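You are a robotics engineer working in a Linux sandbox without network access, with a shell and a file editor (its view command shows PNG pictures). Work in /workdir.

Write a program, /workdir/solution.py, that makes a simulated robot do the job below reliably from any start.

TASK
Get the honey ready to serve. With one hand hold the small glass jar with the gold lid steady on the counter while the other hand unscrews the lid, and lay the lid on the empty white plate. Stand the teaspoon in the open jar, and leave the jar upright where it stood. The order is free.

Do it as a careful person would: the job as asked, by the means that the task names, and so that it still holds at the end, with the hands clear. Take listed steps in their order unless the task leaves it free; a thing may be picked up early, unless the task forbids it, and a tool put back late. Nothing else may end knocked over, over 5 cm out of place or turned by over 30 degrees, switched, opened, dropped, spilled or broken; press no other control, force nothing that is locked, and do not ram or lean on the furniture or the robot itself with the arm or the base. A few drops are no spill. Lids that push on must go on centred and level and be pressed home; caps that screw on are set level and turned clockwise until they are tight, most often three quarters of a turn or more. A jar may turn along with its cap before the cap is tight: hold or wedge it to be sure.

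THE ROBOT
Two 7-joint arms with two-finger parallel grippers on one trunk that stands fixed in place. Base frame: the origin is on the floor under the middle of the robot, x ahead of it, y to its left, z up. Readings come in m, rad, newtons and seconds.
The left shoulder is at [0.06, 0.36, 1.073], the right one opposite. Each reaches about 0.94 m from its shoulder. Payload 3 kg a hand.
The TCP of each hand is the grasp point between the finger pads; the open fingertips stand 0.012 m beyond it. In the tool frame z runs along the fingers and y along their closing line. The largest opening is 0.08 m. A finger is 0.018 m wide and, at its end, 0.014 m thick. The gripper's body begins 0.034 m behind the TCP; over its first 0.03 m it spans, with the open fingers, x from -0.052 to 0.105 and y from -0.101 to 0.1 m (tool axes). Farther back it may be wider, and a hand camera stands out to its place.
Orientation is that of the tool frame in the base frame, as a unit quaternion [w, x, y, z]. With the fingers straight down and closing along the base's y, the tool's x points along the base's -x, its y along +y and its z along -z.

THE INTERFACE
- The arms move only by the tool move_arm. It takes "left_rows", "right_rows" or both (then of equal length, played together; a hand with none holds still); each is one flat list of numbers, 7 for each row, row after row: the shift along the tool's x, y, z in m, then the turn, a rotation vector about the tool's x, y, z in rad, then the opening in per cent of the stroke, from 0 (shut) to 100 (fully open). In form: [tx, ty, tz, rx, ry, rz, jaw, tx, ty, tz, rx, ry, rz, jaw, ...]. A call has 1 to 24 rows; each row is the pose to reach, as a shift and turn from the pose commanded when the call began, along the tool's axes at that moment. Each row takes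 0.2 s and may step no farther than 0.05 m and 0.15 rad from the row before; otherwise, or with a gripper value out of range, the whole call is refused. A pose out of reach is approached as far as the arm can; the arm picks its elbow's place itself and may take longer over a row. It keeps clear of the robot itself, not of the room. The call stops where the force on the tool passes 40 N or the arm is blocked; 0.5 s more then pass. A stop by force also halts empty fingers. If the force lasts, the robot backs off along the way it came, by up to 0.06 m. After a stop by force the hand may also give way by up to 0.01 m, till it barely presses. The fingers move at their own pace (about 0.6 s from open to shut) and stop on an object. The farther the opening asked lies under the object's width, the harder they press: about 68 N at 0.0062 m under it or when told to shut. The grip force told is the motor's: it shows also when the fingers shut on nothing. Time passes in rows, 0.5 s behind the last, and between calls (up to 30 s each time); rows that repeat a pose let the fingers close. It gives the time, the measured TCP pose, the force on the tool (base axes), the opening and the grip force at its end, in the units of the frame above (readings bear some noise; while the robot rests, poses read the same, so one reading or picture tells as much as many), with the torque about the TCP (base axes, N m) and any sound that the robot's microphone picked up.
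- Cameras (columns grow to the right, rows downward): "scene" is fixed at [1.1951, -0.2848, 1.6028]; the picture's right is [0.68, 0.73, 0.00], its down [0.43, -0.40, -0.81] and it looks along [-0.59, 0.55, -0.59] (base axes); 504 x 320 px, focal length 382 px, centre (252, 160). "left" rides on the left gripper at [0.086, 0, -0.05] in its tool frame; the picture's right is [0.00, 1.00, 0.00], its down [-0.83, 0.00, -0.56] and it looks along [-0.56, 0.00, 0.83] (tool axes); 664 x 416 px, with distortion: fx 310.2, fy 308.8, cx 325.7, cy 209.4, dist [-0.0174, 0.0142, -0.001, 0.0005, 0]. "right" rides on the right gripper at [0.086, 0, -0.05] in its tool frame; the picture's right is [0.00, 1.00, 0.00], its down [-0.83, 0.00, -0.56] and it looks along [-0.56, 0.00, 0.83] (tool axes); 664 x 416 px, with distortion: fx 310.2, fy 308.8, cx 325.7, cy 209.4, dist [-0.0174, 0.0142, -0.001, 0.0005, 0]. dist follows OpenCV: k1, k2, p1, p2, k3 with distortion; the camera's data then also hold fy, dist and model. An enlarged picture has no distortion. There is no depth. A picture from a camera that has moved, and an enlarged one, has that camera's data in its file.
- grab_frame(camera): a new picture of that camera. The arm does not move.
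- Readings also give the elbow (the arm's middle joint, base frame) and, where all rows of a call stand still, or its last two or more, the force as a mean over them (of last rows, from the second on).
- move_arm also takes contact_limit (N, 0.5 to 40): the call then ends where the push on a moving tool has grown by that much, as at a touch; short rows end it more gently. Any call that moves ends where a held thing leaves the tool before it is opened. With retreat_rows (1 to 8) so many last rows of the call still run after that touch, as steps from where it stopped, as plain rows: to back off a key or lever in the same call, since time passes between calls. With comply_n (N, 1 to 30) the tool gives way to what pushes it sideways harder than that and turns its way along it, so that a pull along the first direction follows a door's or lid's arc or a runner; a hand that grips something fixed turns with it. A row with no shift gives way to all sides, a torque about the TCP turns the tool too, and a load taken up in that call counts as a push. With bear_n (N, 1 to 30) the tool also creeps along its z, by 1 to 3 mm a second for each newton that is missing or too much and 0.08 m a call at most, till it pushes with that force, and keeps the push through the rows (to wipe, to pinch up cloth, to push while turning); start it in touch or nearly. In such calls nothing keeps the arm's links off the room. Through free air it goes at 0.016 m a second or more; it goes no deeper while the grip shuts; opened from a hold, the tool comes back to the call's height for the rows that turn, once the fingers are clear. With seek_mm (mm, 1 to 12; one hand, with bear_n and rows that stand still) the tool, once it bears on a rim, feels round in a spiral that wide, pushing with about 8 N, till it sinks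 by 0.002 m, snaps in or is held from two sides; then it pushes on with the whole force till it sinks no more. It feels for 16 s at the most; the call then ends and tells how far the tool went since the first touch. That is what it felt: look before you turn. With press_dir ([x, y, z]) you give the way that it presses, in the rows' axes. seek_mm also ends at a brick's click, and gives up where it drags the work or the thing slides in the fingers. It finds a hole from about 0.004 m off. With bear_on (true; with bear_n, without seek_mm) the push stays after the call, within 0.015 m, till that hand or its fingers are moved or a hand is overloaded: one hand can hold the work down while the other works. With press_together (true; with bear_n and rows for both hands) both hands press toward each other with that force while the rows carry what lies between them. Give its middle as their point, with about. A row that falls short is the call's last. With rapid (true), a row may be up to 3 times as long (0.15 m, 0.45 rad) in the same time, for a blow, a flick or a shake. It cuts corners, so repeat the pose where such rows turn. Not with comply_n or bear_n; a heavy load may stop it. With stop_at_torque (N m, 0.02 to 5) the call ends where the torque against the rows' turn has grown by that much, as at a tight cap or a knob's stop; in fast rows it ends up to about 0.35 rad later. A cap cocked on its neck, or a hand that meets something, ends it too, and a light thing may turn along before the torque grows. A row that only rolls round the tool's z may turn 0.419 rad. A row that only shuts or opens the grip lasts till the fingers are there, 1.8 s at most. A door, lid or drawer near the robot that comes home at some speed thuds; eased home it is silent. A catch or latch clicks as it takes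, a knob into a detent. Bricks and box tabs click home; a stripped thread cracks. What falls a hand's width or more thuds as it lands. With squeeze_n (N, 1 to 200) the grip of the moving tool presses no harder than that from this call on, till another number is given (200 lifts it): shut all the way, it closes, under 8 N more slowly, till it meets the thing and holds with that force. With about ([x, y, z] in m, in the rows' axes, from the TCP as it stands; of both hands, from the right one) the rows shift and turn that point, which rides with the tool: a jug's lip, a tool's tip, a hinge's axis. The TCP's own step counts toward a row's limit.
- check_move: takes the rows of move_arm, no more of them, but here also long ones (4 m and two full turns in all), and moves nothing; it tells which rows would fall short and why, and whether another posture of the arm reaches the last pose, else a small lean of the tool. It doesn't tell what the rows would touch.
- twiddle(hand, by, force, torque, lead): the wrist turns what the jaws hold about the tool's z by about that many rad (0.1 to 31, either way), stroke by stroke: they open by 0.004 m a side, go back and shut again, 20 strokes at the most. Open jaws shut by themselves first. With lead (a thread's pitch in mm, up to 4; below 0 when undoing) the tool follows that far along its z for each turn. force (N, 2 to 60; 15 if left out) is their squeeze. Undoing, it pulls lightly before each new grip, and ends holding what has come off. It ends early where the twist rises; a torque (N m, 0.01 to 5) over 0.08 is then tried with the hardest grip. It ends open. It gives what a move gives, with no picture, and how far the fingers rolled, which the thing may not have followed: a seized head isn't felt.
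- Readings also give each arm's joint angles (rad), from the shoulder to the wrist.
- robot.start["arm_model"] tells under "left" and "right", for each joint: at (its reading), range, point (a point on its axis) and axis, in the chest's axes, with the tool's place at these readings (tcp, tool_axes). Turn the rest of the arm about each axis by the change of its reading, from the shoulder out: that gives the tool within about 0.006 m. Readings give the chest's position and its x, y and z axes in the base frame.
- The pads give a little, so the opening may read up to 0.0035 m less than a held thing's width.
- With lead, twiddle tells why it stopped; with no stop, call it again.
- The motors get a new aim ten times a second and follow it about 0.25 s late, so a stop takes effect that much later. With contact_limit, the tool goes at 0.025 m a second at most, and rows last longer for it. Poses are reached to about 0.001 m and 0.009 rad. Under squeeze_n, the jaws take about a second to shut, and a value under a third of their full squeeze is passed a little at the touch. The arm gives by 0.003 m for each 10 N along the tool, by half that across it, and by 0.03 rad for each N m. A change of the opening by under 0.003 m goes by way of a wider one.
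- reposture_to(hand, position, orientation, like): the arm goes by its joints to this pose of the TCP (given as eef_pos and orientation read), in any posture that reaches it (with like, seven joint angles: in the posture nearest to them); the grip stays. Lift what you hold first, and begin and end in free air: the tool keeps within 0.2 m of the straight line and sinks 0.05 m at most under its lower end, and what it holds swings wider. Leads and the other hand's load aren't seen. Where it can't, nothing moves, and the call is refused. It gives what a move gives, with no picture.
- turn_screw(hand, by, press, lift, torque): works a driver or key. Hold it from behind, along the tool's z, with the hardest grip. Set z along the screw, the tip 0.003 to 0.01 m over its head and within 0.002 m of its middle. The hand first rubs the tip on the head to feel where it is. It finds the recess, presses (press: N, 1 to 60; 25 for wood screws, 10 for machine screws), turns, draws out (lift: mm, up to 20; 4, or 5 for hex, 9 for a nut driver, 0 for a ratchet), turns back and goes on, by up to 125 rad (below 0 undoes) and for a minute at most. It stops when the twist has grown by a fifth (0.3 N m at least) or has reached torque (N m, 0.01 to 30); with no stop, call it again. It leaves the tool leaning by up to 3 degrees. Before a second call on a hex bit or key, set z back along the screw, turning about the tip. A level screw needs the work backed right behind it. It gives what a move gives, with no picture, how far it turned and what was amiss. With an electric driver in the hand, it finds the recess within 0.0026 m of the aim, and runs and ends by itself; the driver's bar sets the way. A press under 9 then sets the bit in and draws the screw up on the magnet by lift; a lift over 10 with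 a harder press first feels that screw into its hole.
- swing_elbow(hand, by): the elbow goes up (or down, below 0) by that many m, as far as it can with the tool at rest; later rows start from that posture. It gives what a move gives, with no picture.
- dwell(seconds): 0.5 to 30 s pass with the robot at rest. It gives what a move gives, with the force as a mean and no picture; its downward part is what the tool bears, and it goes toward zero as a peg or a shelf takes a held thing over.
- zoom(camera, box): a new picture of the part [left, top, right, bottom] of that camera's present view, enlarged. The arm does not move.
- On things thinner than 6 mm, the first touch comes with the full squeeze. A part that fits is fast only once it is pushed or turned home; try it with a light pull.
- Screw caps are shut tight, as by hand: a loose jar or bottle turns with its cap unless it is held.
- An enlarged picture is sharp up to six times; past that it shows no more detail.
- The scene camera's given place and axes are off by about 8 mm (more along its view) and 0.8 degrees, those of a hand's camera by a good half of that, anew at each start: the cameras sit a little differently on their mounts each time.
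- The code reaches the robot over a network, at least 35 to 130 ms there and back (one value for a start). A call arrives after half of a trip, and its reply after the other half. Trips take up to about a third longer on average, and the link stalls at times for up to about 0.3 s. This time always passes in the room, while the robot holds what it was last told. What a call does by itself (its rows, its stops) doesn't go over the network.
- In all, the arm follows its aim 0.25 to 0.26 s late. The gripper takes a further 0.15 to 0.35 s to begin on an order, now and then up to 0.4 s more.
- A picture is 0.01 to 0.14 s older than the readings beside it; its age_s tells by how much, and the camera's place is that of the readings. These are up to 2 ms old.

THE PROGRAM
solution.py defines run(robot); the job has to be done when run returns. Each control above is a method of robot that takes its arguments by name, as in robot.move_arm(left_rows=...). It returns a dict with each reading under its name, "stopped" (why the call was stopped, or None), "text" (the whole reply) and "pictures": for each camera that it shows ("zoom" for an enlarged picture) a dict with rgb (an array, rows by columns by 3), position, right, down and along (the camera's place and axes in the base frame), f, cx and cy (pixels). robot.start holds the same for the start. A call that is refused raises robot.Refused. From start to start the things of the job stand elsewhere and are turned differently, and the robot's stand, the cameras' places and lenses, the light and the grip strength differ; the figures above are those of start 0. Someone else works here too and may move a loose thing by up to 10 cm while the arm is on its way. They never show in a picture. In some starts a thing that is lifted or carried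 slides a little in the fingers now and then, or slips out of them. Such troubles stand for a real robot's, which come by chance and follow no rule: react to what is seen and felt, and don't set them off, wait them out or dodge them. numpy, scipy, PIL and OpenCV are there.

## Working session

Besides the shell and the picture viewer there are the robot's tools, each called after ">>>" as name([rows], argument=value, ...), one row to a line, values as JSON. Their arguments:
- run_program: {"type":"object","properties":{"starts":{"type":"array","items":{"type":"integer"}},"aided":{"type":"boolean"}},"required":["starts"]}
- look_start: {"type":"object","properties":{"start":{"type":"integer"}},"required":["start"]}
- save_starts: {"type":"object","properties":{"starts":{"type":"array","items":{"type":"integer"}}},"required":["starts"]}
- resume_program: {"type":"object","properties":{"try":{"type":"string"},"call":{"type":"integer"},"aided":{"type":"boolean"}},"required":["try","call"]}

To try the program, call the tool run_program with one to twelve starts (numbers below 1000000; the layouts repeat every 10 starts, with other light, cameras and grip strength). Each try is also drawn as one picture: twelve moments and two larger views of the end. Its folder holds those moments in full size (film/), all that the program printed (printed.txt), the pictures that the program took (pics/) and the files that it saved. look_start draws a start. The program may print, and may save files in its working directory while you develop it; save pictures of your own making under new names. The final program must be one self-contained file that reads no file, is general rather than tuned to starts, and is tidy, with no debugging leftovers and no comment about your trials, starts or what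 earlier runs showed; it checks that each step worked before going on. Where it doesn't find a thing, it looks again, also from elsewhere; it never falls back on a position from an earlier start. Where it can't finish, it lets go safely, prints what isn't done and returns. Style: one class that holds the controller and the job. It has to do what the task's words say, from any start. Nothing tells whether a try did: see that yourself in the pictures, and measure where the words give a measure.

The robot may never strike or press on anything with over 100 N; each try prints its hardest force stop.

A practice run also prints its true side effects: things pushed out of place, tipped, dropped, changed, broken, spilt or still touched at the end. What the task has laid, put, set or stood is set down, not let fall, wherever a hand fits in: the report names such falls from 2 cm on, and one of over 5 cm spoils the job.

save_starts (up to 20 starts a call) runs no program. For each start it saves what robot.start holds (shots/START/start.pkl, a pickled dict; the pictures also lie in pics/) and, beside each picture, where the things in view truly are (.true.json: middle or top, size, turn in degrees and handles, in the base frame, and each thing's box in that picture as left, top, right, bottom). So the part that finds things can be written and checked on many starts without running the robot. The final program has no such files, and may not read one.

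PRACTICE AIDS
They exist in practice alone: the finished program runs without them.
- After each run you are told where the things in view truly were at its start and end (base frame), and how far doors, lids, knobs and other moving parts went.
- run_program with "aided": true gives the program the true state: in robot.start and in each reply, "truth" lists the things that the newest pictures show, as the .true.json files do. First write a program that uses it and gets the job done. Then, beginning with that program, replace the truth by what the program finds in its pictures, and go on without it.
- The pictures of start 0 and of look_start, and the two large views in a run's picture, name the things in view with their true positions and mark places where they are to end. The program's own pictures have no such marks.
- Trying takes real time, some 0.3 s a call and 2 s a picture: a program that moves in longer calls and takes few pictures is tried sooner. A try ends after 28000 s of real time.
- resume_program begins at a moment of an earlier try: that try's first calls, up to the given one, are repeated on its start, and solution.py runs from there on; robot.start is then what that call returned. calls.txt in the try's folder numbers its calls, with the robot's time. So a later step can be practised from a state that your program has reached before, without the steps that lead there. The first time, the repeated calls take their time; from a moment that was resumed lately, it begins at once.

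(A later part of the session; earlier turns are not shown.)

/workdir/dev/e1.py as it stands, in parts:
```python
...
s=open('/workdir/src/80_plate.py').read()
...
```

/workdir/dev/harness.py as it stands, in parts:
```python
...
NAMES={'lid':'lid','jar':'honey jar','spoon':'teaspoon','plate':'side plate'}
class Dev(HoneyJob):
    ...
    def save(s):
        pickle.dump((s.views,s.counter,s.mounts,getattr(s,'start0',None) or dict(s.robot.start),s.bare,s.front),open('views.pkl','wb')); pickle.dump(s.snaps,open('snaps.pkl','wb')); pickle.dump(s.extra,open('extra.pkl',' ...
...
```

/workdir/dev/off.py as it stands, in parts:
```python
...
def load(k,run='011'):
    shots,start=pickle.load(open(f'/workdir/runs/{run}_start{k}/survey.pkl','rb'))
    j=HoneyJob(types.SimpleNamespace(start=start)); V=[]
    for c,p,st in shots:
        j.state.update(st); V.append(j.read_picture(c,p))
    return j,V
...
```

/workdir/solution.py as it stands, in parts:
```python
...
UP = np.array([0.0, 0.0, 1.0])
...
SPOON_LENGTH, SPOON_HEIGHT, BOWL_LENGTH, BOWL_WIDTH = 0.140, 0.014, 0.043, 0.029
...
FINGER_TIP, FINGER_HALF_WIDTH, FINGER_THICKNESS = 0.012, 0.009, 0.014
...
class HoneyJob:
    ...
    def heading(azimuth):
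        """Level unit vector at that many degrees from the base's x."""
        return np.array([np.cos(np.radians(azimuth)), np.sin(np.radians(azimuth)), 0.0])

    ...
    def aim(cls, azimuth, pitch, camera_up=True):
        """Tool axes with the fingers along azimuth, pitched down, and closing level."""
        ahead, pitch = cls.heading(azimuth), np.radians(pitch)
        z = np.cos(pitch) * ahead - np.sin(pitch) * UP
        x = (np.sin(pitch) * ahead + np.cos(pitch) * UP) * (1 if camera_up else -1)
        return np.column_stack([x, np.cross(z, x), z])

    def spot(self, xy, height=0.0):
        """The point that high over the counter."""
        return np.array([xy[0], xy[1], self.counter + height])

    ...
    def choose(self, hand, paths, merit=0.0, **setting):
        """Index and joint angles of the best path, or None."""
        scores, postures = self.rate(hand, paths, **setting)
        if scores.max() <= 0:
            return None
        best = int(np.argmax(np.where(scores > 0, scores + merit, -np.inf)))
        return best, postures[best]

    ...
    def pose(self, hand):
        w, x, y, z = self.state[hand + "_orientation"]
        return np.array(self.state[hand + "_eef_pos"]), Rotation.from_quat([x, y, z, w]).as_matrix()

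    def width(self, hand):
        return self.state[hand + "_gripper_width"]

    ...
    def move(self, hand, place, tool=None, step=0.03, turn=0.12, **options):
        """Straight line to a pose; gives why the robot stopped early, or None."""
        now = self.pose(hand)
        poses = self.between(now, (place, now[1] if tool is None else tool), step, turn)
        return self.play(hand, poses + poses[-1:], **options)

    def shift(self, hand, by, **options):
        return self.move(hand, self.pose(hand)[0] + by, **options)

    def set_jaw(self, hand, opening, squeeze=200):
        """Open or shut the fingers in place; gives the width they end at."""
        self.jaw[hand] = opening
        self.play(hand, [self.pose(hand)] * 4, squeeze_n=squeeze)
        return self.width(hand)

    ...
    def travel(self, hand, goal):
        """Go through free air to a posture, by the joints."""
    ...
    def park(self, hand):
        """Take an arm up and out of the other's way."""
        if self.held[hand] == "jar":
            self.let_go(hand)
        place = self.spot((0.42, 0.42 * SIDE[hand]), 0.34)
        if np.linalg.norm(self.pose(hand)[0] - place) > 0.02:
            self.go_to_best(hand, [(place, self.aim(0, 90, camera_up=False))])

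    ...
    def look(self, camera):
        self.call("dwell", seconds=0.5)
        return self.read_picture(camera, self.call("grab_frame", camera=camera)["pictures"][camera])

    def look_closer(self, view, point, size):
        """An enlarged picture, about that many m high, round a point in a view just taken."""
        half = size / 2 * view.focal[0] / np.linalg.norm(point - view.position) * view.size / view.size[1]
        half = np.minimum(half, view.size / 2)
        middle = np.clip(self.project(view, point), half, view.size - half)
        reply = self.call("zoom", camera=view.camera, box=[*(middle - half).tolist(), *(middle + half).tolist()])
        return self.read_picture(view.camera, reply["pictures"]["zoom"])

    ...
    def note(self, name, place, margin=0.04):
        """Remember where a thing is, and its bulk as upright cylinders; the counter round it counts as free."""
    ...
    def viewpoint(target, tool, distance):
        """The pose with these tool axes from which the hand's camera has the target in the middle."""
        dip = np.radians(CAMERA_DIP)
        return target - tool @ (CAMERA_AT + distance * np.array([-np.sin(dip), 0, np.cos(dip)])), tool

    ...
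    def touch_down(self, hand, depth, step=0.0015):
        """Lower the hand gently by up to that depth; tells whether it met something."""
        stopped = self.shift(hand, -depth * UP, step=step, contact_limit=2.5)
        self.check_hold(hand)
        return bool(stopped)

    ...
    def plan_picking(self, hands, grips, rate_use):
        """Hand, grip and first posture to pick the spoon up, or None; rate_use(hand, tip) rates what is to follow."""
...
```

```bash
cd /workdir; cat > dev/x3.py <<'E'
from harness import *
def prep(robot,cls):
    j=cls(robot); j.most=3000; j.counter=0.925; j.bare[:]=True; j.front=0.53
    j.look('scene'); j.look('right'); j.look('left')
    for n,t in NAMES.items():
        if n in('jar','plate') and t in j.T: j.note(n,j.T[t][0][:2].copy())
    return j
class X(Dev):
    back=0.0475
    def spoon_grasp(self, lean, camera_up, skew):
        azimuth, back = self.at["spoon"][2], self.back
        tool = self.aim(azimuth + skew, 90 - lean, camera_up)
        corner = np.array([-FINGER_HALF_WIDTH if camera_up else FINGER_HALF_WIDTH, 0, FINGER_TIP])
        to_tip = (back + SPOON_LENGTH / 2) * self.heading(azimuth + (skew + 90) % 180 - 90) + 0.004 * UP
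        place = self.spot(self.at["spoon"]) - back * self.heading(azimuth) - tool @ corner
        return place, tool, corner + tool.T @ to_tip, 0.03
    def sp(s):
        c,y,t=s.T['teaspoon']; return np.array([c[0],c[1],y])
    def rel(s,h):
        p,t=s.pose(h); return (t.T@(s.T['teaspoon'][0]-p)*1000).round(0), s.T['teaspoon'][2]
def run(robot):
    j=prep(robot,X); h='right'
    j.park('left')
    j.note('spoon',j.sp()); s=j.at['spoon']
    poses=[j.viewpoint(j.spot(s,0.007),j.aim(s[2]+a,p,up),d) for a in (90,-90) for p,up,d in ((-14,True,0.25),(-10,True,0.25),(45,False,0.2),(48,False,0.2))]
    c=j.choose(h,[[p] for p in poses],merit=np.array([0,0,1,1]*2)*5)
    j.travel(h,c[1][0]); v=j.look(h); j.look_closer(v,j.spot(s,0.007),0.11); print('view',c[0],v.position,v.axes[:,2])
    for back in (0.0475,0.035,0.025,0.015,0.005):
        j.back=back; j.note('spoon',j.sp())
        _,grip,posture=j.plan_picking([h],[(25,True)],lambda *a:1)
        j.travel(h,posture); j.look(h)
        place,tool,tip,j.jaw[h]=j.spoon_grasp(*grip)
        j.move(h,place+0.06*UP,tool); j.move(h,place+0.007*UP,tool,step=0.01); j.touch_down(h,0.013,step=0.0006)
        w=[j.set_jaw(h,0.002,6)]; r=[j.rel(h)]; w.append(j.set_jaw(h,0,60)); r.append(j.rel(h))
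        j.shift(h,0.06*UP,step=0.012); r.append(j.rel(h)); w.append(j.width(h))
        v=j.look(h); j.look_closer(v,j.pose(h)[0]+0.02*j.pose(h)[1][:,2],0.06)
        print(back,w,r,flush=True)
        j.shift(h,-0.059*UP,step=0.012); j.set_jaw(h,0.03); j.shift(h,0.08*UP); j.set_jaw(h,0.08)
    j.save()
E
printf "import sys; sys.path.insert(0,'/workdir/dev')\nfrom x3 import run\n" > solution.py
```

```text
(no output)
```

>>> run_program(starts=[47], aided=true)

```text
start 47: the program crashed; ended at 10 s after 11 calls; force stops 0; side effects: none; picture: runs/065_start47/film.png
truly, at the start (base frame, m): honey jar middle [0.615, 0.0, 0.973], turned 155.0 degrees; side plate middle [0.786, 0.384, 0.935], turned -151.0 degrees; teaspoon middle [0.801, -0.024, 0.932], turned -19.0 degrees; honey jar top [0.615, 0.0, 0.929], turned 155.0 degrees; lid middle [0.615, 0.0, 1.017], turned 155.0 degrees
truly, at the end (base frame, m): honey jar middle [0.615, 0.0, 0.973], turned 155.0 degrees; side plate middle [0.786, 0.384, 0.935], turned -151.0 degrees; teaspoon middle [0.801, -0.024, 0.932], turned -19.0 degrees; honey jar top [0.615, 0.0, 0.929], turned 155.0 degrees; lid middle [0.615, 0.0, 1.017], turned 155.0 degrees
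view 3 [ 0.7374 -0.2079  0.9789] [ 0.318   0.9184 -0.2355]
Traceback (most recent call last):
  File "/workdir/dev/x3.py", line 30, in run
    _,grip,posture=j.plan_picking([h],[(25,True)],lambda *a:1)
    ^^^^^^^^^^^^^^
TypeError: cannot unpack non-iterable NoneType object
```

```bash
cd /workdir; ls runs/065_start47/pics; cp runs/065_start47/pics/*zoom.png /tmp/z.png; python -c "
import cv2; im=cv2.imread('/tmp/z.png'); cv2.imwrite('/tmp/z.png',cv2.resize(im,None,fx=2,fy=2,interpolation=cv2.INTER_CUBIC))"
```

```text
000_left.json
000_left.png
000_right.json
000_right.png
000_scene.json
000_scene.png
002_scene.json
002_scene.png
004_right.json
004_right.png
006_left.json
006_left.png
011_right.json
011_right.png
012_zoom.json
012_zoom.png
```

View /tmp/z.png

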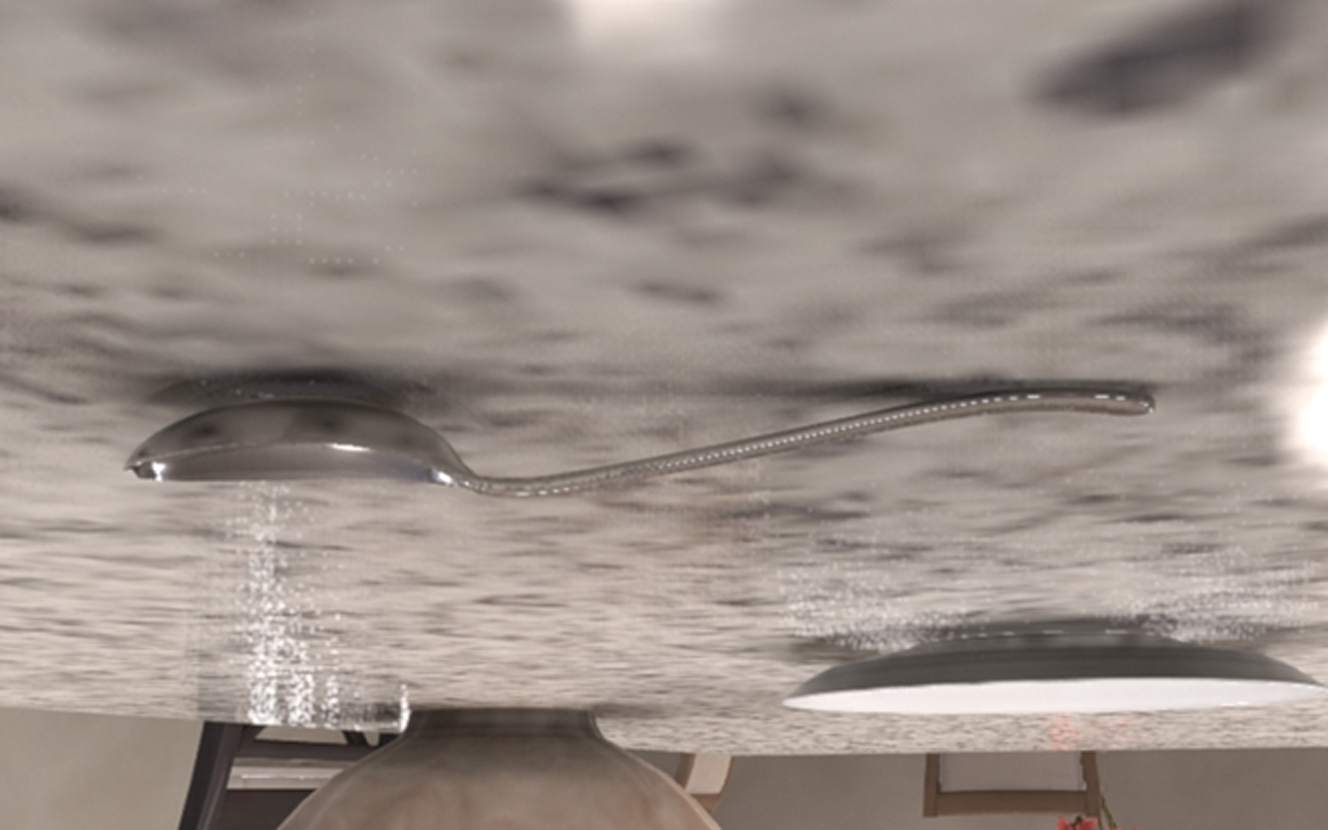

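```bash
cd /workdir; grep -h "Setback" runs/05[2-9]_*/printed.txt runs/060_*/printed.txt | sed 's/left\|right/X/; s/: stopped.*//' | sort | uniq -c | sort -rn; grep -l "lid has slipped\|jar has slid\|jar has slipped" runs/0[4-6]*/printed.txt; cat runs/053_start57/printed.txt; grep -n "slipped" -B3 -A25 runs/053_start57/log.txt | grep "TRUTH\|==\|find_" | head
sed -i 's/_,grip,posture=j.plan_picking(\[h\],\[(25,True)\]/_,grip,posture=j.plan_picking([h],[(10,True)]/; s/for back in (0.0475,0.035,0.025,0.015,0.005):/for back in (0.052,0.042,0.035,0.025,0.015,0.005):/' dev/x3.py
```

```text
     76 Setback: the spoon has slipped out of the X hand
     23 Setback: the spoon has turned too far in the fingers
     11 Setback: the fingers have not found the spoon's handle
     10 Setback: the plate can't be pushed back
      9 Setback: the X hand has met something
      8 Setback: the spoon is out of reach
      8 Setback: the spoon has been fetched again and again to no avail
      7 Setback: the fingers have not come down beside the spoon
      6 Setback: the spoon is not to be seen
      5 Setback: the X hand has not got the lid
      3 Setback: the lid has slipped out of the X hand
      2 Setback: the spoon is not to be seen where it was
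      2 Setback: the jar is not where it was
      1 Setback: the spoon is not where it was
      1 Setback: the spoon has not met the plate
      1 Setback: the plate is not where it was
      1 Setback: the jar is not to be seen where it was
      1 Setback: the X hand was stopped
runs/053_start53/printed.txt
runs/053_start56/printed.txt
runs/053_start60/printed.txt
Setback: the spoon has slipped out of the left hand
Setback: the fingers have not found the spoon's handle
FAIL 266 RuntimeError('dev time limit')
calls 266 cpu 122 TRUE lid-plate 0.002 h 0.013 tilt 0 | spoon-jar 0.001 h 0.093 | jar tilt 0
125-[115 232s]    TRUTH teaspoon [0.568 0.05  0.932] 12.0 0
126-[116 232s]     find_mouth 1 -> [0.6123 0.0012] score [0.4  0.12] err mm [-0.7 -0.8]
130-[117 235s] == recover [] 
133-[119 238s] == locate [] ['spoon']
134-[119 238s] == found_at_jar ['spoon'] 
140-[127 249s]     find_mouth 1 -> [0.6124 0.0013] score [0.68 0.2 ] err mm [-0.6 -0.7]
143-[130 252s]     find_spoon 1 -> None score 1.74 err mm None
145-[133 256s]     find_spoon 2 -> None score 1.77 err mm None
150-[139 267s]     find_spoon 3 -> None score 1.8 err mm None
```

>>> run_program(starts=[47], aided=true)

```text
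start 47: the program ran to its end; ended at 162 s after 110 calls; force stops 0; side effects: none; picture: runs/066_start47/film.png
truly, at the start (base frame, m): honey jar middle [0.615, 0.0, 0.973], turned 155.0 degrees; side plate middle [0.786, 0.384, 0.935], turned -151.0 degrees; teaspoon middle [0.801, -0.024, 0.932], turned -19.0 degrees; honey jar top [0.615, 0.0, 0.929], turned 155.0 degrees; lid middle [0.615, 0.0, 1.017], turned 155.0 degrees
truly, at the end (base frame, m): honey jar middle [0.615, 0.0, 0.973], turned 155.0 degrees; side plate middle [0.786, 0.384, 0.935], turned -151.0 degrees; teaspoon middle [0.77, -0.015, 0.932], turned -10.0 degrees; honey jar top [0.615, 0.0, 0.929], turned 155.0 degrees; lid middle [0.615, 0.0, 1.017], turned 155.0 degrees
view 3 [ 0.7377 -0.2077  0.9796] [ 0.3148  0.9181 -0.2407]
0.052 [0.0086, 0.0075, 0.0] [(array([43.,  1., 15.]), 2), (array([43.,  0., 15.]), 2), (array([25.,  0., 72.]), 5)]
0.042 [0.0066, 0.0068, 0.0068] [(array([32.,  0., 13.]), 5), (array([32.,  0., 13.]), 5), (array([32., -0., 13.]), 5)]
0.035 [0.0071, 0.0063, 0.0] [(array([26.,  0., 11.]), 3), (array([26.,  0., 11.]), 3), (array([12., -1., 73.]), 5)]
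0.025 [0.0069, 0.0058, 0.0058] [(array([18., -1., 10.]), 6), (array([18., -1., 10.]), 7), (array([18., -0., 10.]), 6)]
0.015 [0.0058, 0.0048, 0.0] [(array([ 6., -0.,  8.]), 0), (array([ 6., -0.,  8.]), 0), (array([-20.,  -0.,  64.]), 0)]
0.005 [0.0055, 0.0047, 0.0002] [(array([-2., -0.,  7.]), 1), (array([-2., -0.,  7.]), 1), (array([-17.,   2.,  66.]), 5)]
```

```bash
cd /workdir; cat > dev/x4.py <<'E'
from x3 import *
def trial(j,h,back,squeeze,lean):
    j.back=back; j.note('spoon',j.sp())
    plan=j.plan_picking([h],[(lean,True)],lambda *a:1) or j.plan_picking([h],[(25,True),(40,True)],lambda *a:1)
    _,grip,posture=plan
    place,tool,tip,j.jaw[h]=j.spoon_grasp(*grip)
    if np.linalg.norm(j.pose(h)[0]-place)>0.12 or np.trace(j.pose(h)[1].T@tool)<2.6: j.travel(h,posture); j.look(h)
    j.move(h,place+0.03*UP,tool); j.move(h,place+0.003*UP,tool,step=0.01); j.touch_down(h,0.009,step=0.0008)
    w=[j.set_jaw(h,0.002,6),j.set_jaw(h,0,squeeze)]; r=[j.rel(h)]; p0=j.pose(h)[0]
    for d in (0.02*UP,0.04*UP,np.array([0,0.06,0]),np.array([0,-0.06,0]),-0.05*UP):
        j.shift(h,d,step=0.012); r.append(j.rel(h)); w.append(j.width(h))
        if w[-1]<0.002: break
    print('HELD' if w[-1]>0.002 else 'LOST',back,squeeze,grip[0],[round(x*1000,1) for x in w],' '.join('%d,%d/%d'%(a[0],a[2],t) for a,t in r),flush=True)
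    if w[-1]>0.002: j.move(h,p0+0.001*UP,step=0.012)
    j.set_jaw(h,0.03); j.move(h,p0+0.05*UP)
def run(robot):
    j=prep(robot,X); h='right'
    j.park('left')
    for k in range(5):
        for back,squeeze in ((0.03,8),(0.03,20),(0.03,200)): trial(j,h,back,squeeze,10)
    j.save()
E
printf "import sys; sys.path.insert(0,'/workdir/dev')\nfrom x4 import run\n" > solution.py
```

```text
(no output)
```

>>> run_program(starts=[47,54], aided=true)

```text
start 47: the program ran to its end; ended at 314 s after 192 calls; force stops 0; side effects: none; picture: runs/067_start47/film.png
truly, at the start (base frame, m): honey jar middle [0.615, 0.0, 0.973], turned 155.0 degrees; side plate middle [0.786, 0.384, 0.935], turned -151.0 degrees; teaspoon middle [0.801, -0.024, 0.932], turned -19.0 degrees; honey jar top [0.615, 0.0, 0.929], turned 155.0 degrees; lid middle [0.615, 0.0, 1.017], turned 155.0 degrees
truly, at the end (base frame, m): honey jar middle [0.615, 0.0, 0.973], turned 155.0 degrees; side plate middle [0.786, 0.384, 0.935], turned -151.0 degrees; teaspoon middle [0.711, 0.079, 0.932], turned 20.0 degrees; honey jar top [0.615, 0.0, 0.929], turned 155.0 degrees; lid middle [0.615, 0.0, 1.017], turned 155.0 degrees
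LOST 0.03 8 10 [6.4, 6.4, 6.4, 6.4, 1.3] 22,11/3 22,10/3 22,11/3 -9,66/3
HELD 0.03 20 10 [6.2, 6.2, 6.2, 6.2, 6.2, 6.2, 6.2] 21,10/0 21,11/0 21,11/0 21,11/0 21,11/0 21,10/0
HELD 0.03 200 10 [6.2, 6.2, 6.2, 6.2, 6.2, 6.0, 6.0] 23,11/0 23,11/0 21,13/4 21,12/4 17,13/7 17,13/7
LOST 0.03 8 10 [6.1, 6.1, 6.1, 0.0] 21,10/2 21,10/2 2,68/13
HELD 0.03 20 10 [6.8, 6.4, 6.4, 6.4, 6.3, 6.3, 6.3] 23,11/12 23,11/12 23,11/12 23,10/16 22,11/16 23,11/16
LOST 0.03 200 10 [6.7, 5.4, 5.4, 5.4, 0.0] 22,11/17 22,10/17 22,11/17 -6,66/18
HELD 0.03 8 10 [7.1, 7.1, 7.1, 7.1, 7.0, 7.1, 7.1] 22,11/15 21,10/15 21,11/17 21,11/17 22,11/17 21,11/17
HELD 0.03 20 10 [6.6, 6.6, 6.6, 6.6, 6.6, 6.6, 6.5] 20,11/14 20,10/14 20,11/14 20,11/14 21,10/14 21,11/19
LOST 0.03 200 10 [6.9, 5.4, 5.4, 0.1] 22,11/18 22,10/18 -13,65/18
HELD 0.03 8 10 [7.0, 7.0, 7.0, 7.0, 7.0, 7.0, 7.0] 21,11/16 21,10/16 21,10/16 21,10/16 21,11/16 21,11/16
HELD 0.03 20 10 [6.3, 6.3, 6.3, 6.3, 6.3, 6.3, 6.3] 21,9/20 20,9/20 20,10/20 20,10/23 20,10/23 20,9/23
HELD 0.03 200 10 [6.6, 5.2, 5.2, 5.2, 5.2, 5.2, 5.2] 20,10/13 20,10/13 21,11/13 20,11/13 21,10/13 20,10/13
HELD 0.03 8 10 [5.8, 5.8, 5.8, 5.8, 5.8, 6.8, 6.7] 20,10/14 21,11/14 21,10/14 21,10/14 21,9/19 20,10/19
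HELD 0.03 20 10 [6.4, 6.4, 6.4, 6.3, 6.3, 6.3, 6.3] 21,11/14 21,11/14 21,11/18 22,10/18 21,11/18 21,10/18
HELD 0.03 200 10 [6.2, 6.3, 6.3, 6.3, 6.3, 6.3, 6.3] 23,11/18 23,11/18 23,10/18 23,11/21 23,11/21 23,11/21

start 54: the program ran to its end; ended at 299 s after 169 calls; force stops 0; side effects: none; picture: runs/067_start54/film.png
truly, at the start (base frame, m): honey jar middle [0.575, -0.026, 0.973], turned 122.0 degrees; side plate middle [0.888, 0.338, 0.935], turned -108.0 degrees; teaspoon middle [0.869, -0.034, 0.932], turned 19.0 degrees; honey jar top [0.575, -0.026, 0.929], turned 122.0 degrees; lid middle [0.575, -0.026, 1.017], turned 122.0 degrees
truly, at the end (base frame, m): honey jar middle [0.575, -0.026, 0.973], turned 122.0 degrees; side plate middle [0.888, 0.338, 0.935], turned -108.0 degrees; teaspoon middle [0.779, -0.092, 0.932], turned 5.0 degrees; honey jar top [0.575, -0.026, 0.929], turned 122.0 degrees; lid middle [0.575, -0.026, 1.017], turned 122.0 degrees; middle unit top drawer middle [0.745, 0.207, 0.77], slid to 0.0 (shut 0.0, open 0.48)
truly, parts that move: middle unit top drawer slides from 0 (shut) to 480 (open) mm: 0 at the start, 0 to 0 on the way, 0 at the end
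LOST 0.03 8 25 [6.5, 6.5, 6.5, 0.1] 21,19/0 21,19/0 -25,62/12
HELD 0.03 20 10 [6.1, 6.1, 6.1, 6.1, 6.1, 6.1, 6.1] 21,11/11 21,11/11 21,10/11 21,11/11 21,10/11 21,10/11
LOST 0.03 200 10 [6.0, 5.9, 1.1] 21,11/14 13,29/18
LOST 0.03 8 10 [6.8, 6.8, 6.8, 0.1] 21,11/17 21,10/17 3,68/13
LOST 0.03 20 10 [7.1, 6.4, 6.4, 2.7, 0.0] 21,11/12 21,10/12 2,66/5 -1,67/13
HELD 0.03 200 10 [5.9, 5.9, 5.9, 5.9, 5.9, 5.9, 5.9] 21,10/12 20,10/12 20,10/12 20,10/12 20,10/12 20,10/12
HELD 0.03 8 10 [7.1, 7.1, 7.1, 7.1, 7.1, 7.1, 7.1] 20,10/5 20,10/5 21,10/5 20,10/5 19,11/5 19,12/5
HELD 0.03 20 10 [6.5, 6.5, 6.5, 6.5, 6.5, 6.5, 6.5] 22,11/0 22,11/0 22,10/0 22,10/0 23,10/0 23,11/0
HELD 0.03 200 10 [6.2, 6.2, 6.2, 6.2, 6.2, 6.2, 6.2] 22,11/5 22,11/5 22,11/5 22,11/5 22,11/5 22,10/5
LOST 0.03 8 10 [6.7, 6.7, 6.7, 0.0] 22,11/5 22,11/5 -16,65/0
LOST 0.03 20 10 [6.5, 6.5, 6.5, 0.0] 22,11/0 22,10/0 3,69/0
LOST 0.03 200 10 [6.5, 6.5, 6.5, 0.0] 22,10/4 22,10/4 3,68/5
HELD 0.03 8 10 [6.2, 6.2, 6.2, 6.2, 6.2, 6.2, 6.2] 21,10/3 21,10/3 21,10/3 21,10/3 21,10/3 21,10/3
LOST 0.03 20 10 [6.8, 6.8, 0.0] 21,11/5 16,30/5
LOST 0.03 200 10 [6.2, 6.2, 6.2, 0.2] 23,11/5 23,10/5 7,69/0
```

```bash
cd /workdir; for r in 059_start122 059_start132 059_start142 056_start62 056_start72; do echo "## $r"; grep "plan_swing\|TRUTH side plate\|== push_plate\|== put_away\|== open_jar" runs/$r/log.txt | awk '/plan_swing/{p=$0; next} {if(p!=""){print p; p=""}; print}' | sed 's/  */ /g' | cut -c1-90; done; python - <<'E'
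import pickle,glob
for f in sorted(glob.glob('runs/052_*/views.pkl')+glob.glob('runs/059_start132/views.pkl')): print(f,round(pickle.load(open(f,'rb'))[5],3))
E
```

```text
## 059_start122
[0 0s] TRUTH side plate [1.112 0.196 0.935] 111.0 0
[140 270s] plan_swing 2.57 [28. 35. 32.] turned 0
[143 278s] TRUTH side plate [1.101 0.185 0.935] 92.0 0
[158 294s] plan_swing 2.09 [52. 15. 38.] turned -17
[161 302s] TRUTH side plate [1.086 0.2 0.935] 118.0 0
[175 318s] plan_swing 2.79 [43. 35. 35.] turned 11
[178 325s] TRUTH side plate [1.07 0.189 0.938] 94.0 4
[179 328s] TRUTH side plate [1.07 0.188 0.935] 93.0 0
[193 340s] plan_swing 2.79 [48. 15. 42.] turned -14
[196 350s] TRUTH side plate [1.052 0.205 0.942] 124.0 8
[197 353s] TRUTH side plate [1.053 0.207 0.935] 124.0 0
[210 365s] plan_swing 2.84 [52. 35. 42.] turned 17
[213 374s] TRUTH side plate [1.029 0.196 0.936] 90.0 2
[214 377s] TRUTH side plate [1.029 0.195 0.935] 89.0 0
[227 388s] plan_swing 2.87 [53. 15. 42.] turned -18
[230 396s] TRUTH side plate [1.009 0.214 0.941] 123.0 7
[231 399s] TRUTH side plate [1.01 0.214 0.935] 122.0 0
[243 409s] plan_swing 2.89 [49. 15. 42.] turned 15
[246 418s] TRUTH side plate [0.99 0.201 0.935] 91.0 0
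[260 432s] plan_swing 2.89 [49. 15. 42.] turned -15
[263 440s] TRUTH side plate [0.972 0.217 0.943] 121.0 9
[264 444s] TRUTH side plate [0.974 0.218 0.935] 120.0 0
[277 454s] plan_swing 2.89 [46. 25. 42.] turned 13
[280 463s] TRUTH side plate [0.957 0.206 0.937] 94.0 2
[281 466s] TRUTH side plate [0.957 0.205 0.935] 94.0 0
[284 467s] == put_away [] 
[297 496s] == open_jar [] 
[377 647s] == push_plate_back [] 
[386 664s] TRUTH side plate [1.031 0.199 0.935] 95.0 0
[387 668s] TRUTH side plate [1.082 0.196 0.935] 95.0 0
## 059_start132
[0 0s] TRUTH side plate [1.112 0.196 0.935] 111.0 0
[80 149s] plan_swing 2.64 [28. 35. 32.] turned 0
[83 156s] TRUTH side plate [1.097 0.183 0.936] 86.0 1
[98 171s] plan_swing 2.64 [48. 15. 38.] turned -26
[101 179s] TRUTH side plate [1.076 0.202 0.939] 121.0 5
[102 181s] TRUTH side plate [1.076 0.203 0.935] 121.0 0
[115 194s] plan_swing 2.83 [40. 25. 38.] turned 9
[118 201s] TRUTH side plate [1.057 0.191 0.936] 93.0 1
[132 214s] plan_swing 2.86 [53. 15. 42.] turned -18
[135 222s] TRUTH side plate [1.031 0.208 0.942] 133.0 8
[136 225s] TRUTH side plate [1.031 0.21 0.935] 134.0 0
[149 237s] plan_swing 2.84 [60. 25. 42.] turned 23
[152 245s] TRUTH side plate [1.002 0.201 0.941] 93.0 7
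[153 248s] TRUTH side plate [1.002 0.2 0.935] 92.0 0
[166 259s] plan_swing 2.83 [51. 15. 42.] turned -16
[169 267s] TRUTH side plate [0.977 0.217 0.942] 131.0 8
[170 270s] TRUTH side plate [0.979 0.218 0.935] 130.0 0
[183 281s] plan_swing 2.85 [57. 35. 42.] turned 21
[186 289s] TRUTH side plate [0.949 0.21 0.941] 90.0 7
[187 293s] TRUTH side plate [0.949 0.209 0.935] 89.0 0
[200 303s] plan_swing 2.9 [31. 15. 42.] turned -18
[203 310s] TRUTH side plate [0.937 0.222 0.942] 112.0 9
[204 313s] TRUTH side plate [0.939 0.222 0.935] 110.0 0
[207 314s] == put_away [] 
[220 342s] == open_jar [] 
[308 501s] == push_plate_back [] 
[317 519s] TRUTH side plate [1.013 0.212 0.935] 112.0 0
[318 524s] TRUTH side plate [1.088 0.2 0.935] 112.0 0
## 059_start142
[0 0s] TRUTH side plate [1.112 0.196 0.935] 111.0 0
[106 208s] plan_swing 2.29 [28. 35. 32.] turned 0
[109 216s] TRUTH side plate [1.102 0.187 0.94 ] 94.0 5
[110 218s] TRUTH side plate [1.101 0.186 0.935] 92.0 0
[123 230s] plan_swing 2.39 [35. 25. 38.] turned -21
[126 238s] TRUTH side plate [1.09 0.197 0.941] 112.0 7
[127 240s] TRUTH side plate [1.091 0.198 0.935] 112.0 0
[140 251s] plan_swing 2.78 [28. 25. 35.] turned 0
[143 259s] TRUTH side plate [1.081 0.186 0.938] 93.0 3
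[144 262s] TRUTH side plate [1.081 0.185 0.935] 93.0 0
[157 274s] plan_swing 2.61 [57. 25. 42.] turned -21
[160 282s] TRUTH side plate [1.054 0.203 0.94 ] 133.0 6
[161 285s] TRUTH side plate [1.054 0.204 0.935] 133.0 0
[174 296s] plan_swing 2.85 [56. 35. 38.] turned 20
[177 306s] TRUTH side plate [1.046 0.195 0.935] 117.0 0
[191 321s] plan_swing 2.84 [34. 15. 38.] turned 4
[194 330s] TRUTH side plate [1.04 0.187 0.94 ] 105.0 6
[195 333s] TRUTH side plate [1.041 0.186 0.935] 104.0 0
[210 349s] plan_swing -1.0 [39. 15. 32.] turned -8
[210 349s] == put_away [] 
[408 767s] plan_swing 2.87 [39. 15. 42.] turned -8
[411 774s] TRUTH side plate [1.025 0.201 0.938] 131.0 4
[412 777s] TRUTH side plate [1.026 0.201 0.935] 131.0 0
[425 788s] plan_swing 2.88 [54. 15. 42.] turned 18
[428 797s] TRUTH side plate [0.996 0.192 0.941] 90.0 7
[429 799s] TRUTH side plate [0.995 0.191 0.935] 89.0 0
[442 810s] plan_swing 2.86 [57. 15. 42.] turned -21
[445 818s] TRUTH side plate [0.969 0.208 0.941] 131.0 8
[446 821s] TRUTH side plate [0.969 0.21 0.935] 131.0 0
[459 832s] plan_swing 2.88 [54. 25. 42.] turned 18
[462 840s] TRUTH side plate [0.94 0.199 0.943] 90.0 9
[463 842s] TRUTH side plate [0.94 0.197 0.935] 89.0 0
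[476 854s] plan_swing 2.9 [32. 15. 42.] turned -20
[479 861s] TRUTH side plate [0.929 0.21 0.942] 112.0 8
[480 863s] TRUTH side plate [0.93 0.211 0.935] 113.0 0
[483 864s] == put_away [] 
[497 893s] == open_jar [] 
[570 1031s] == push_plate_back [] 
[579 1048s] TRUTH side plate [1.007 0.206 0.935] 112.0 0
[580 1053s] TRUTH side plate [1.086 0.198 0.935] 112.0 0
## 056_start62
[0 0s] TRUTH side plate [1.112 0.196 0.935] 111.0 0
[191 348s] plan_swing 2.77 [32. 25. 32.] turned 0
[193 352s] TRUTH side plate [1.096 0.184 0.941] 85.0 7
[194 355s] TRUTH side plate [1.097 0.184 0.935] 87.0 0
[207 365s] plan_swing 1.91 [48. 15. 42.] turned -23
[209 370s] TRUTH side plate [1.076 0.202 0.94 ] 122.0 6
[210 373s] TRUTH side plate [1.075 0.204 0.935] 124.0 0
[223 383s] plan_swing 2.85 [52. 35. 35.] turned 14
[225 388s] TRUTH side plate [1.05 0.193 0.939] 87.0 4
[226 391s] TRUTH side plate [1.049 0.192 0.935] 87.0 0
[239 400s] plan_swing 2.16 [60. 15. 42.] turned -21
[241 406s] TRUTH side plate [1.019 0.214 0.94 ] 136.0 6
[242 408s] TRUTH side plate [1.018 0.215 0.935] 137.0 0
[255 418s] plan_swing 2.9 [60. 35. 42.] turned 29
[257 423s] TRUTH side plate [0.99 0.205 0.943] 98.0 10
[258 426s] TRUTH side plate [0.988 0.203 0.935] 96.0 0
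[270 434s] plan_swing 2.06 [35. 15. 42.] turned -9
[272 439s] TRUTH side plate [0.976 0.219 0.941] 122.0 7
[273 442s] TRUTH side plate [0.976 0.221 0.935] 123.0 0
[284 449s] plan_swing 2.92 [59. 25. 42.] turned 19
[286 454s] TRUTH side plate [0.948 0.213 0.941] 84.0 7
[287 457s] TRUTH side plate [0.948 0.212 0.935] 83.0 0
[300 466s] plan_swing 2.78 [25. 15. 42.] turned -17
[302 471s] TRUTH side plate [0.941 0.222 0.941] 99.0 7
[303 473s] TRUTH side plate [0.941 0.222 0.935] 100.0 0
[306 474s] == put_away [] 
[322 509s] == open_jar [] 
[382 629s] == push_plate_back [] 
[409 672s] == push_plate_back [] 
[426 701s] == push_plate_back [] 
[434 721s] TRUTH side plate [1.011 0.21 0.935] 98.0 0
[435 725s] TRUTH side plate [1.085 0.199 0.935] 98.0 0
## 056_start72
[0 0s] TRUTH side plate [1.112 0.196 0.935] 111.0 0
[81 137s] plan_swing 2.45 [32. 25. 32.] turned 0
[83 142s] TRUTH side plate [1.101 0.186 0.935] 93.0 0
[97 154s] plan_swing 2.03 [43. 15. 42.] turned -16
[99 159s] TRUTH side plate [1.097 0.192 0.935] 102.0 0
[113 171s] plan_swing 2.26 [42. 15. 42.] turned -7
[115 176s] TRUTH side plate [1.088 0.204 0.935] 120.0 0
[129 189s] plan_swing 2.01 [50. 35. 35.] turned 13
[131 194s] TRUTH side plate [1.061 0.195 0.938] 82.0 3
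[132 197s] TRUTH side plate [1.061 0.195 0.935] 82.0 0
[145 207s] plan_swing 2.83 [60. 15. 42.] turned -24
[147 213s] TRUTH side plate [1.049 0.207 0.935] 104.0 0
[160 224s] plan_swing 2.87 [29. 25. 42.] turned -3
[162 229s] TRUTH side plate [1.038 0.219 0.94 ] 123.0 6
[163 231s] TRUTH side plate [1.039 0.22 0.935] 123.0 0
[174 239s] plan_swing 2.88 [54. 35. 38.] turned 16
[176 244s] TRUTH side plate [1.01 0.21 0.94] 82.0 6
[177 247s] TRUTH side plate [1.01 0.209 0.935] 82.0 0
[189 256s] plan_swing 2.18 [37. 35. 42.] turned -24
[191 261s] TRUTH side plate [0.998 0.223 0.939] 104.0 5
[192 264s] TRUTH side plate [0.998 0.223 0.935] 104.0 0
[206 275s] plan_swing -1.0 [36. 15. 32.] turned -3
[206 275s] == put_away [] 
[230 331s] plan_swing -1.0 [36. 15. 32.] turned -3
[230 331s] == put_away [] 
[267 403s] plan_swing 2.9 [36. 15. 42.] turned -3
[269 408s] TRUTH side plate [0.993 0.231 0.935] 116.0 0
[281 418s] plan_swing 2.91 [45. 25. 42.] turned 9
[283 424s] TRUTH side plate [0.972 0.22 0.936] 85.0 2
[284 426s] TRUTH side plate [0.971 0.22 0.935] 84.0 0
[296 435s] plan_swing 2.1 [60. 15. 42.] turned -22
[298 440s] TRUTH side plate [0.944 0.236 0.935] 125.0 0
[310 451s] plan_swing 2.92 [30. 35. 42.] turned 16
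[312 455s] TRUTH side plate [0.929 0.224 0.935] 102.0 0
[316 459s] == put_away [] 
[332 494s] == open_jar [] 
[389 606s] == push_plate_back [] 
[409 640s] == push_plate_back [] 
[416 655s] TRUTH side plate [1.004 0.21 0.935] 101.0 0
[417 660s] TRUTH side plate [1.087 0.196 0.935] 101.0 0
runs/059_start132/views.pkl 0.52
```

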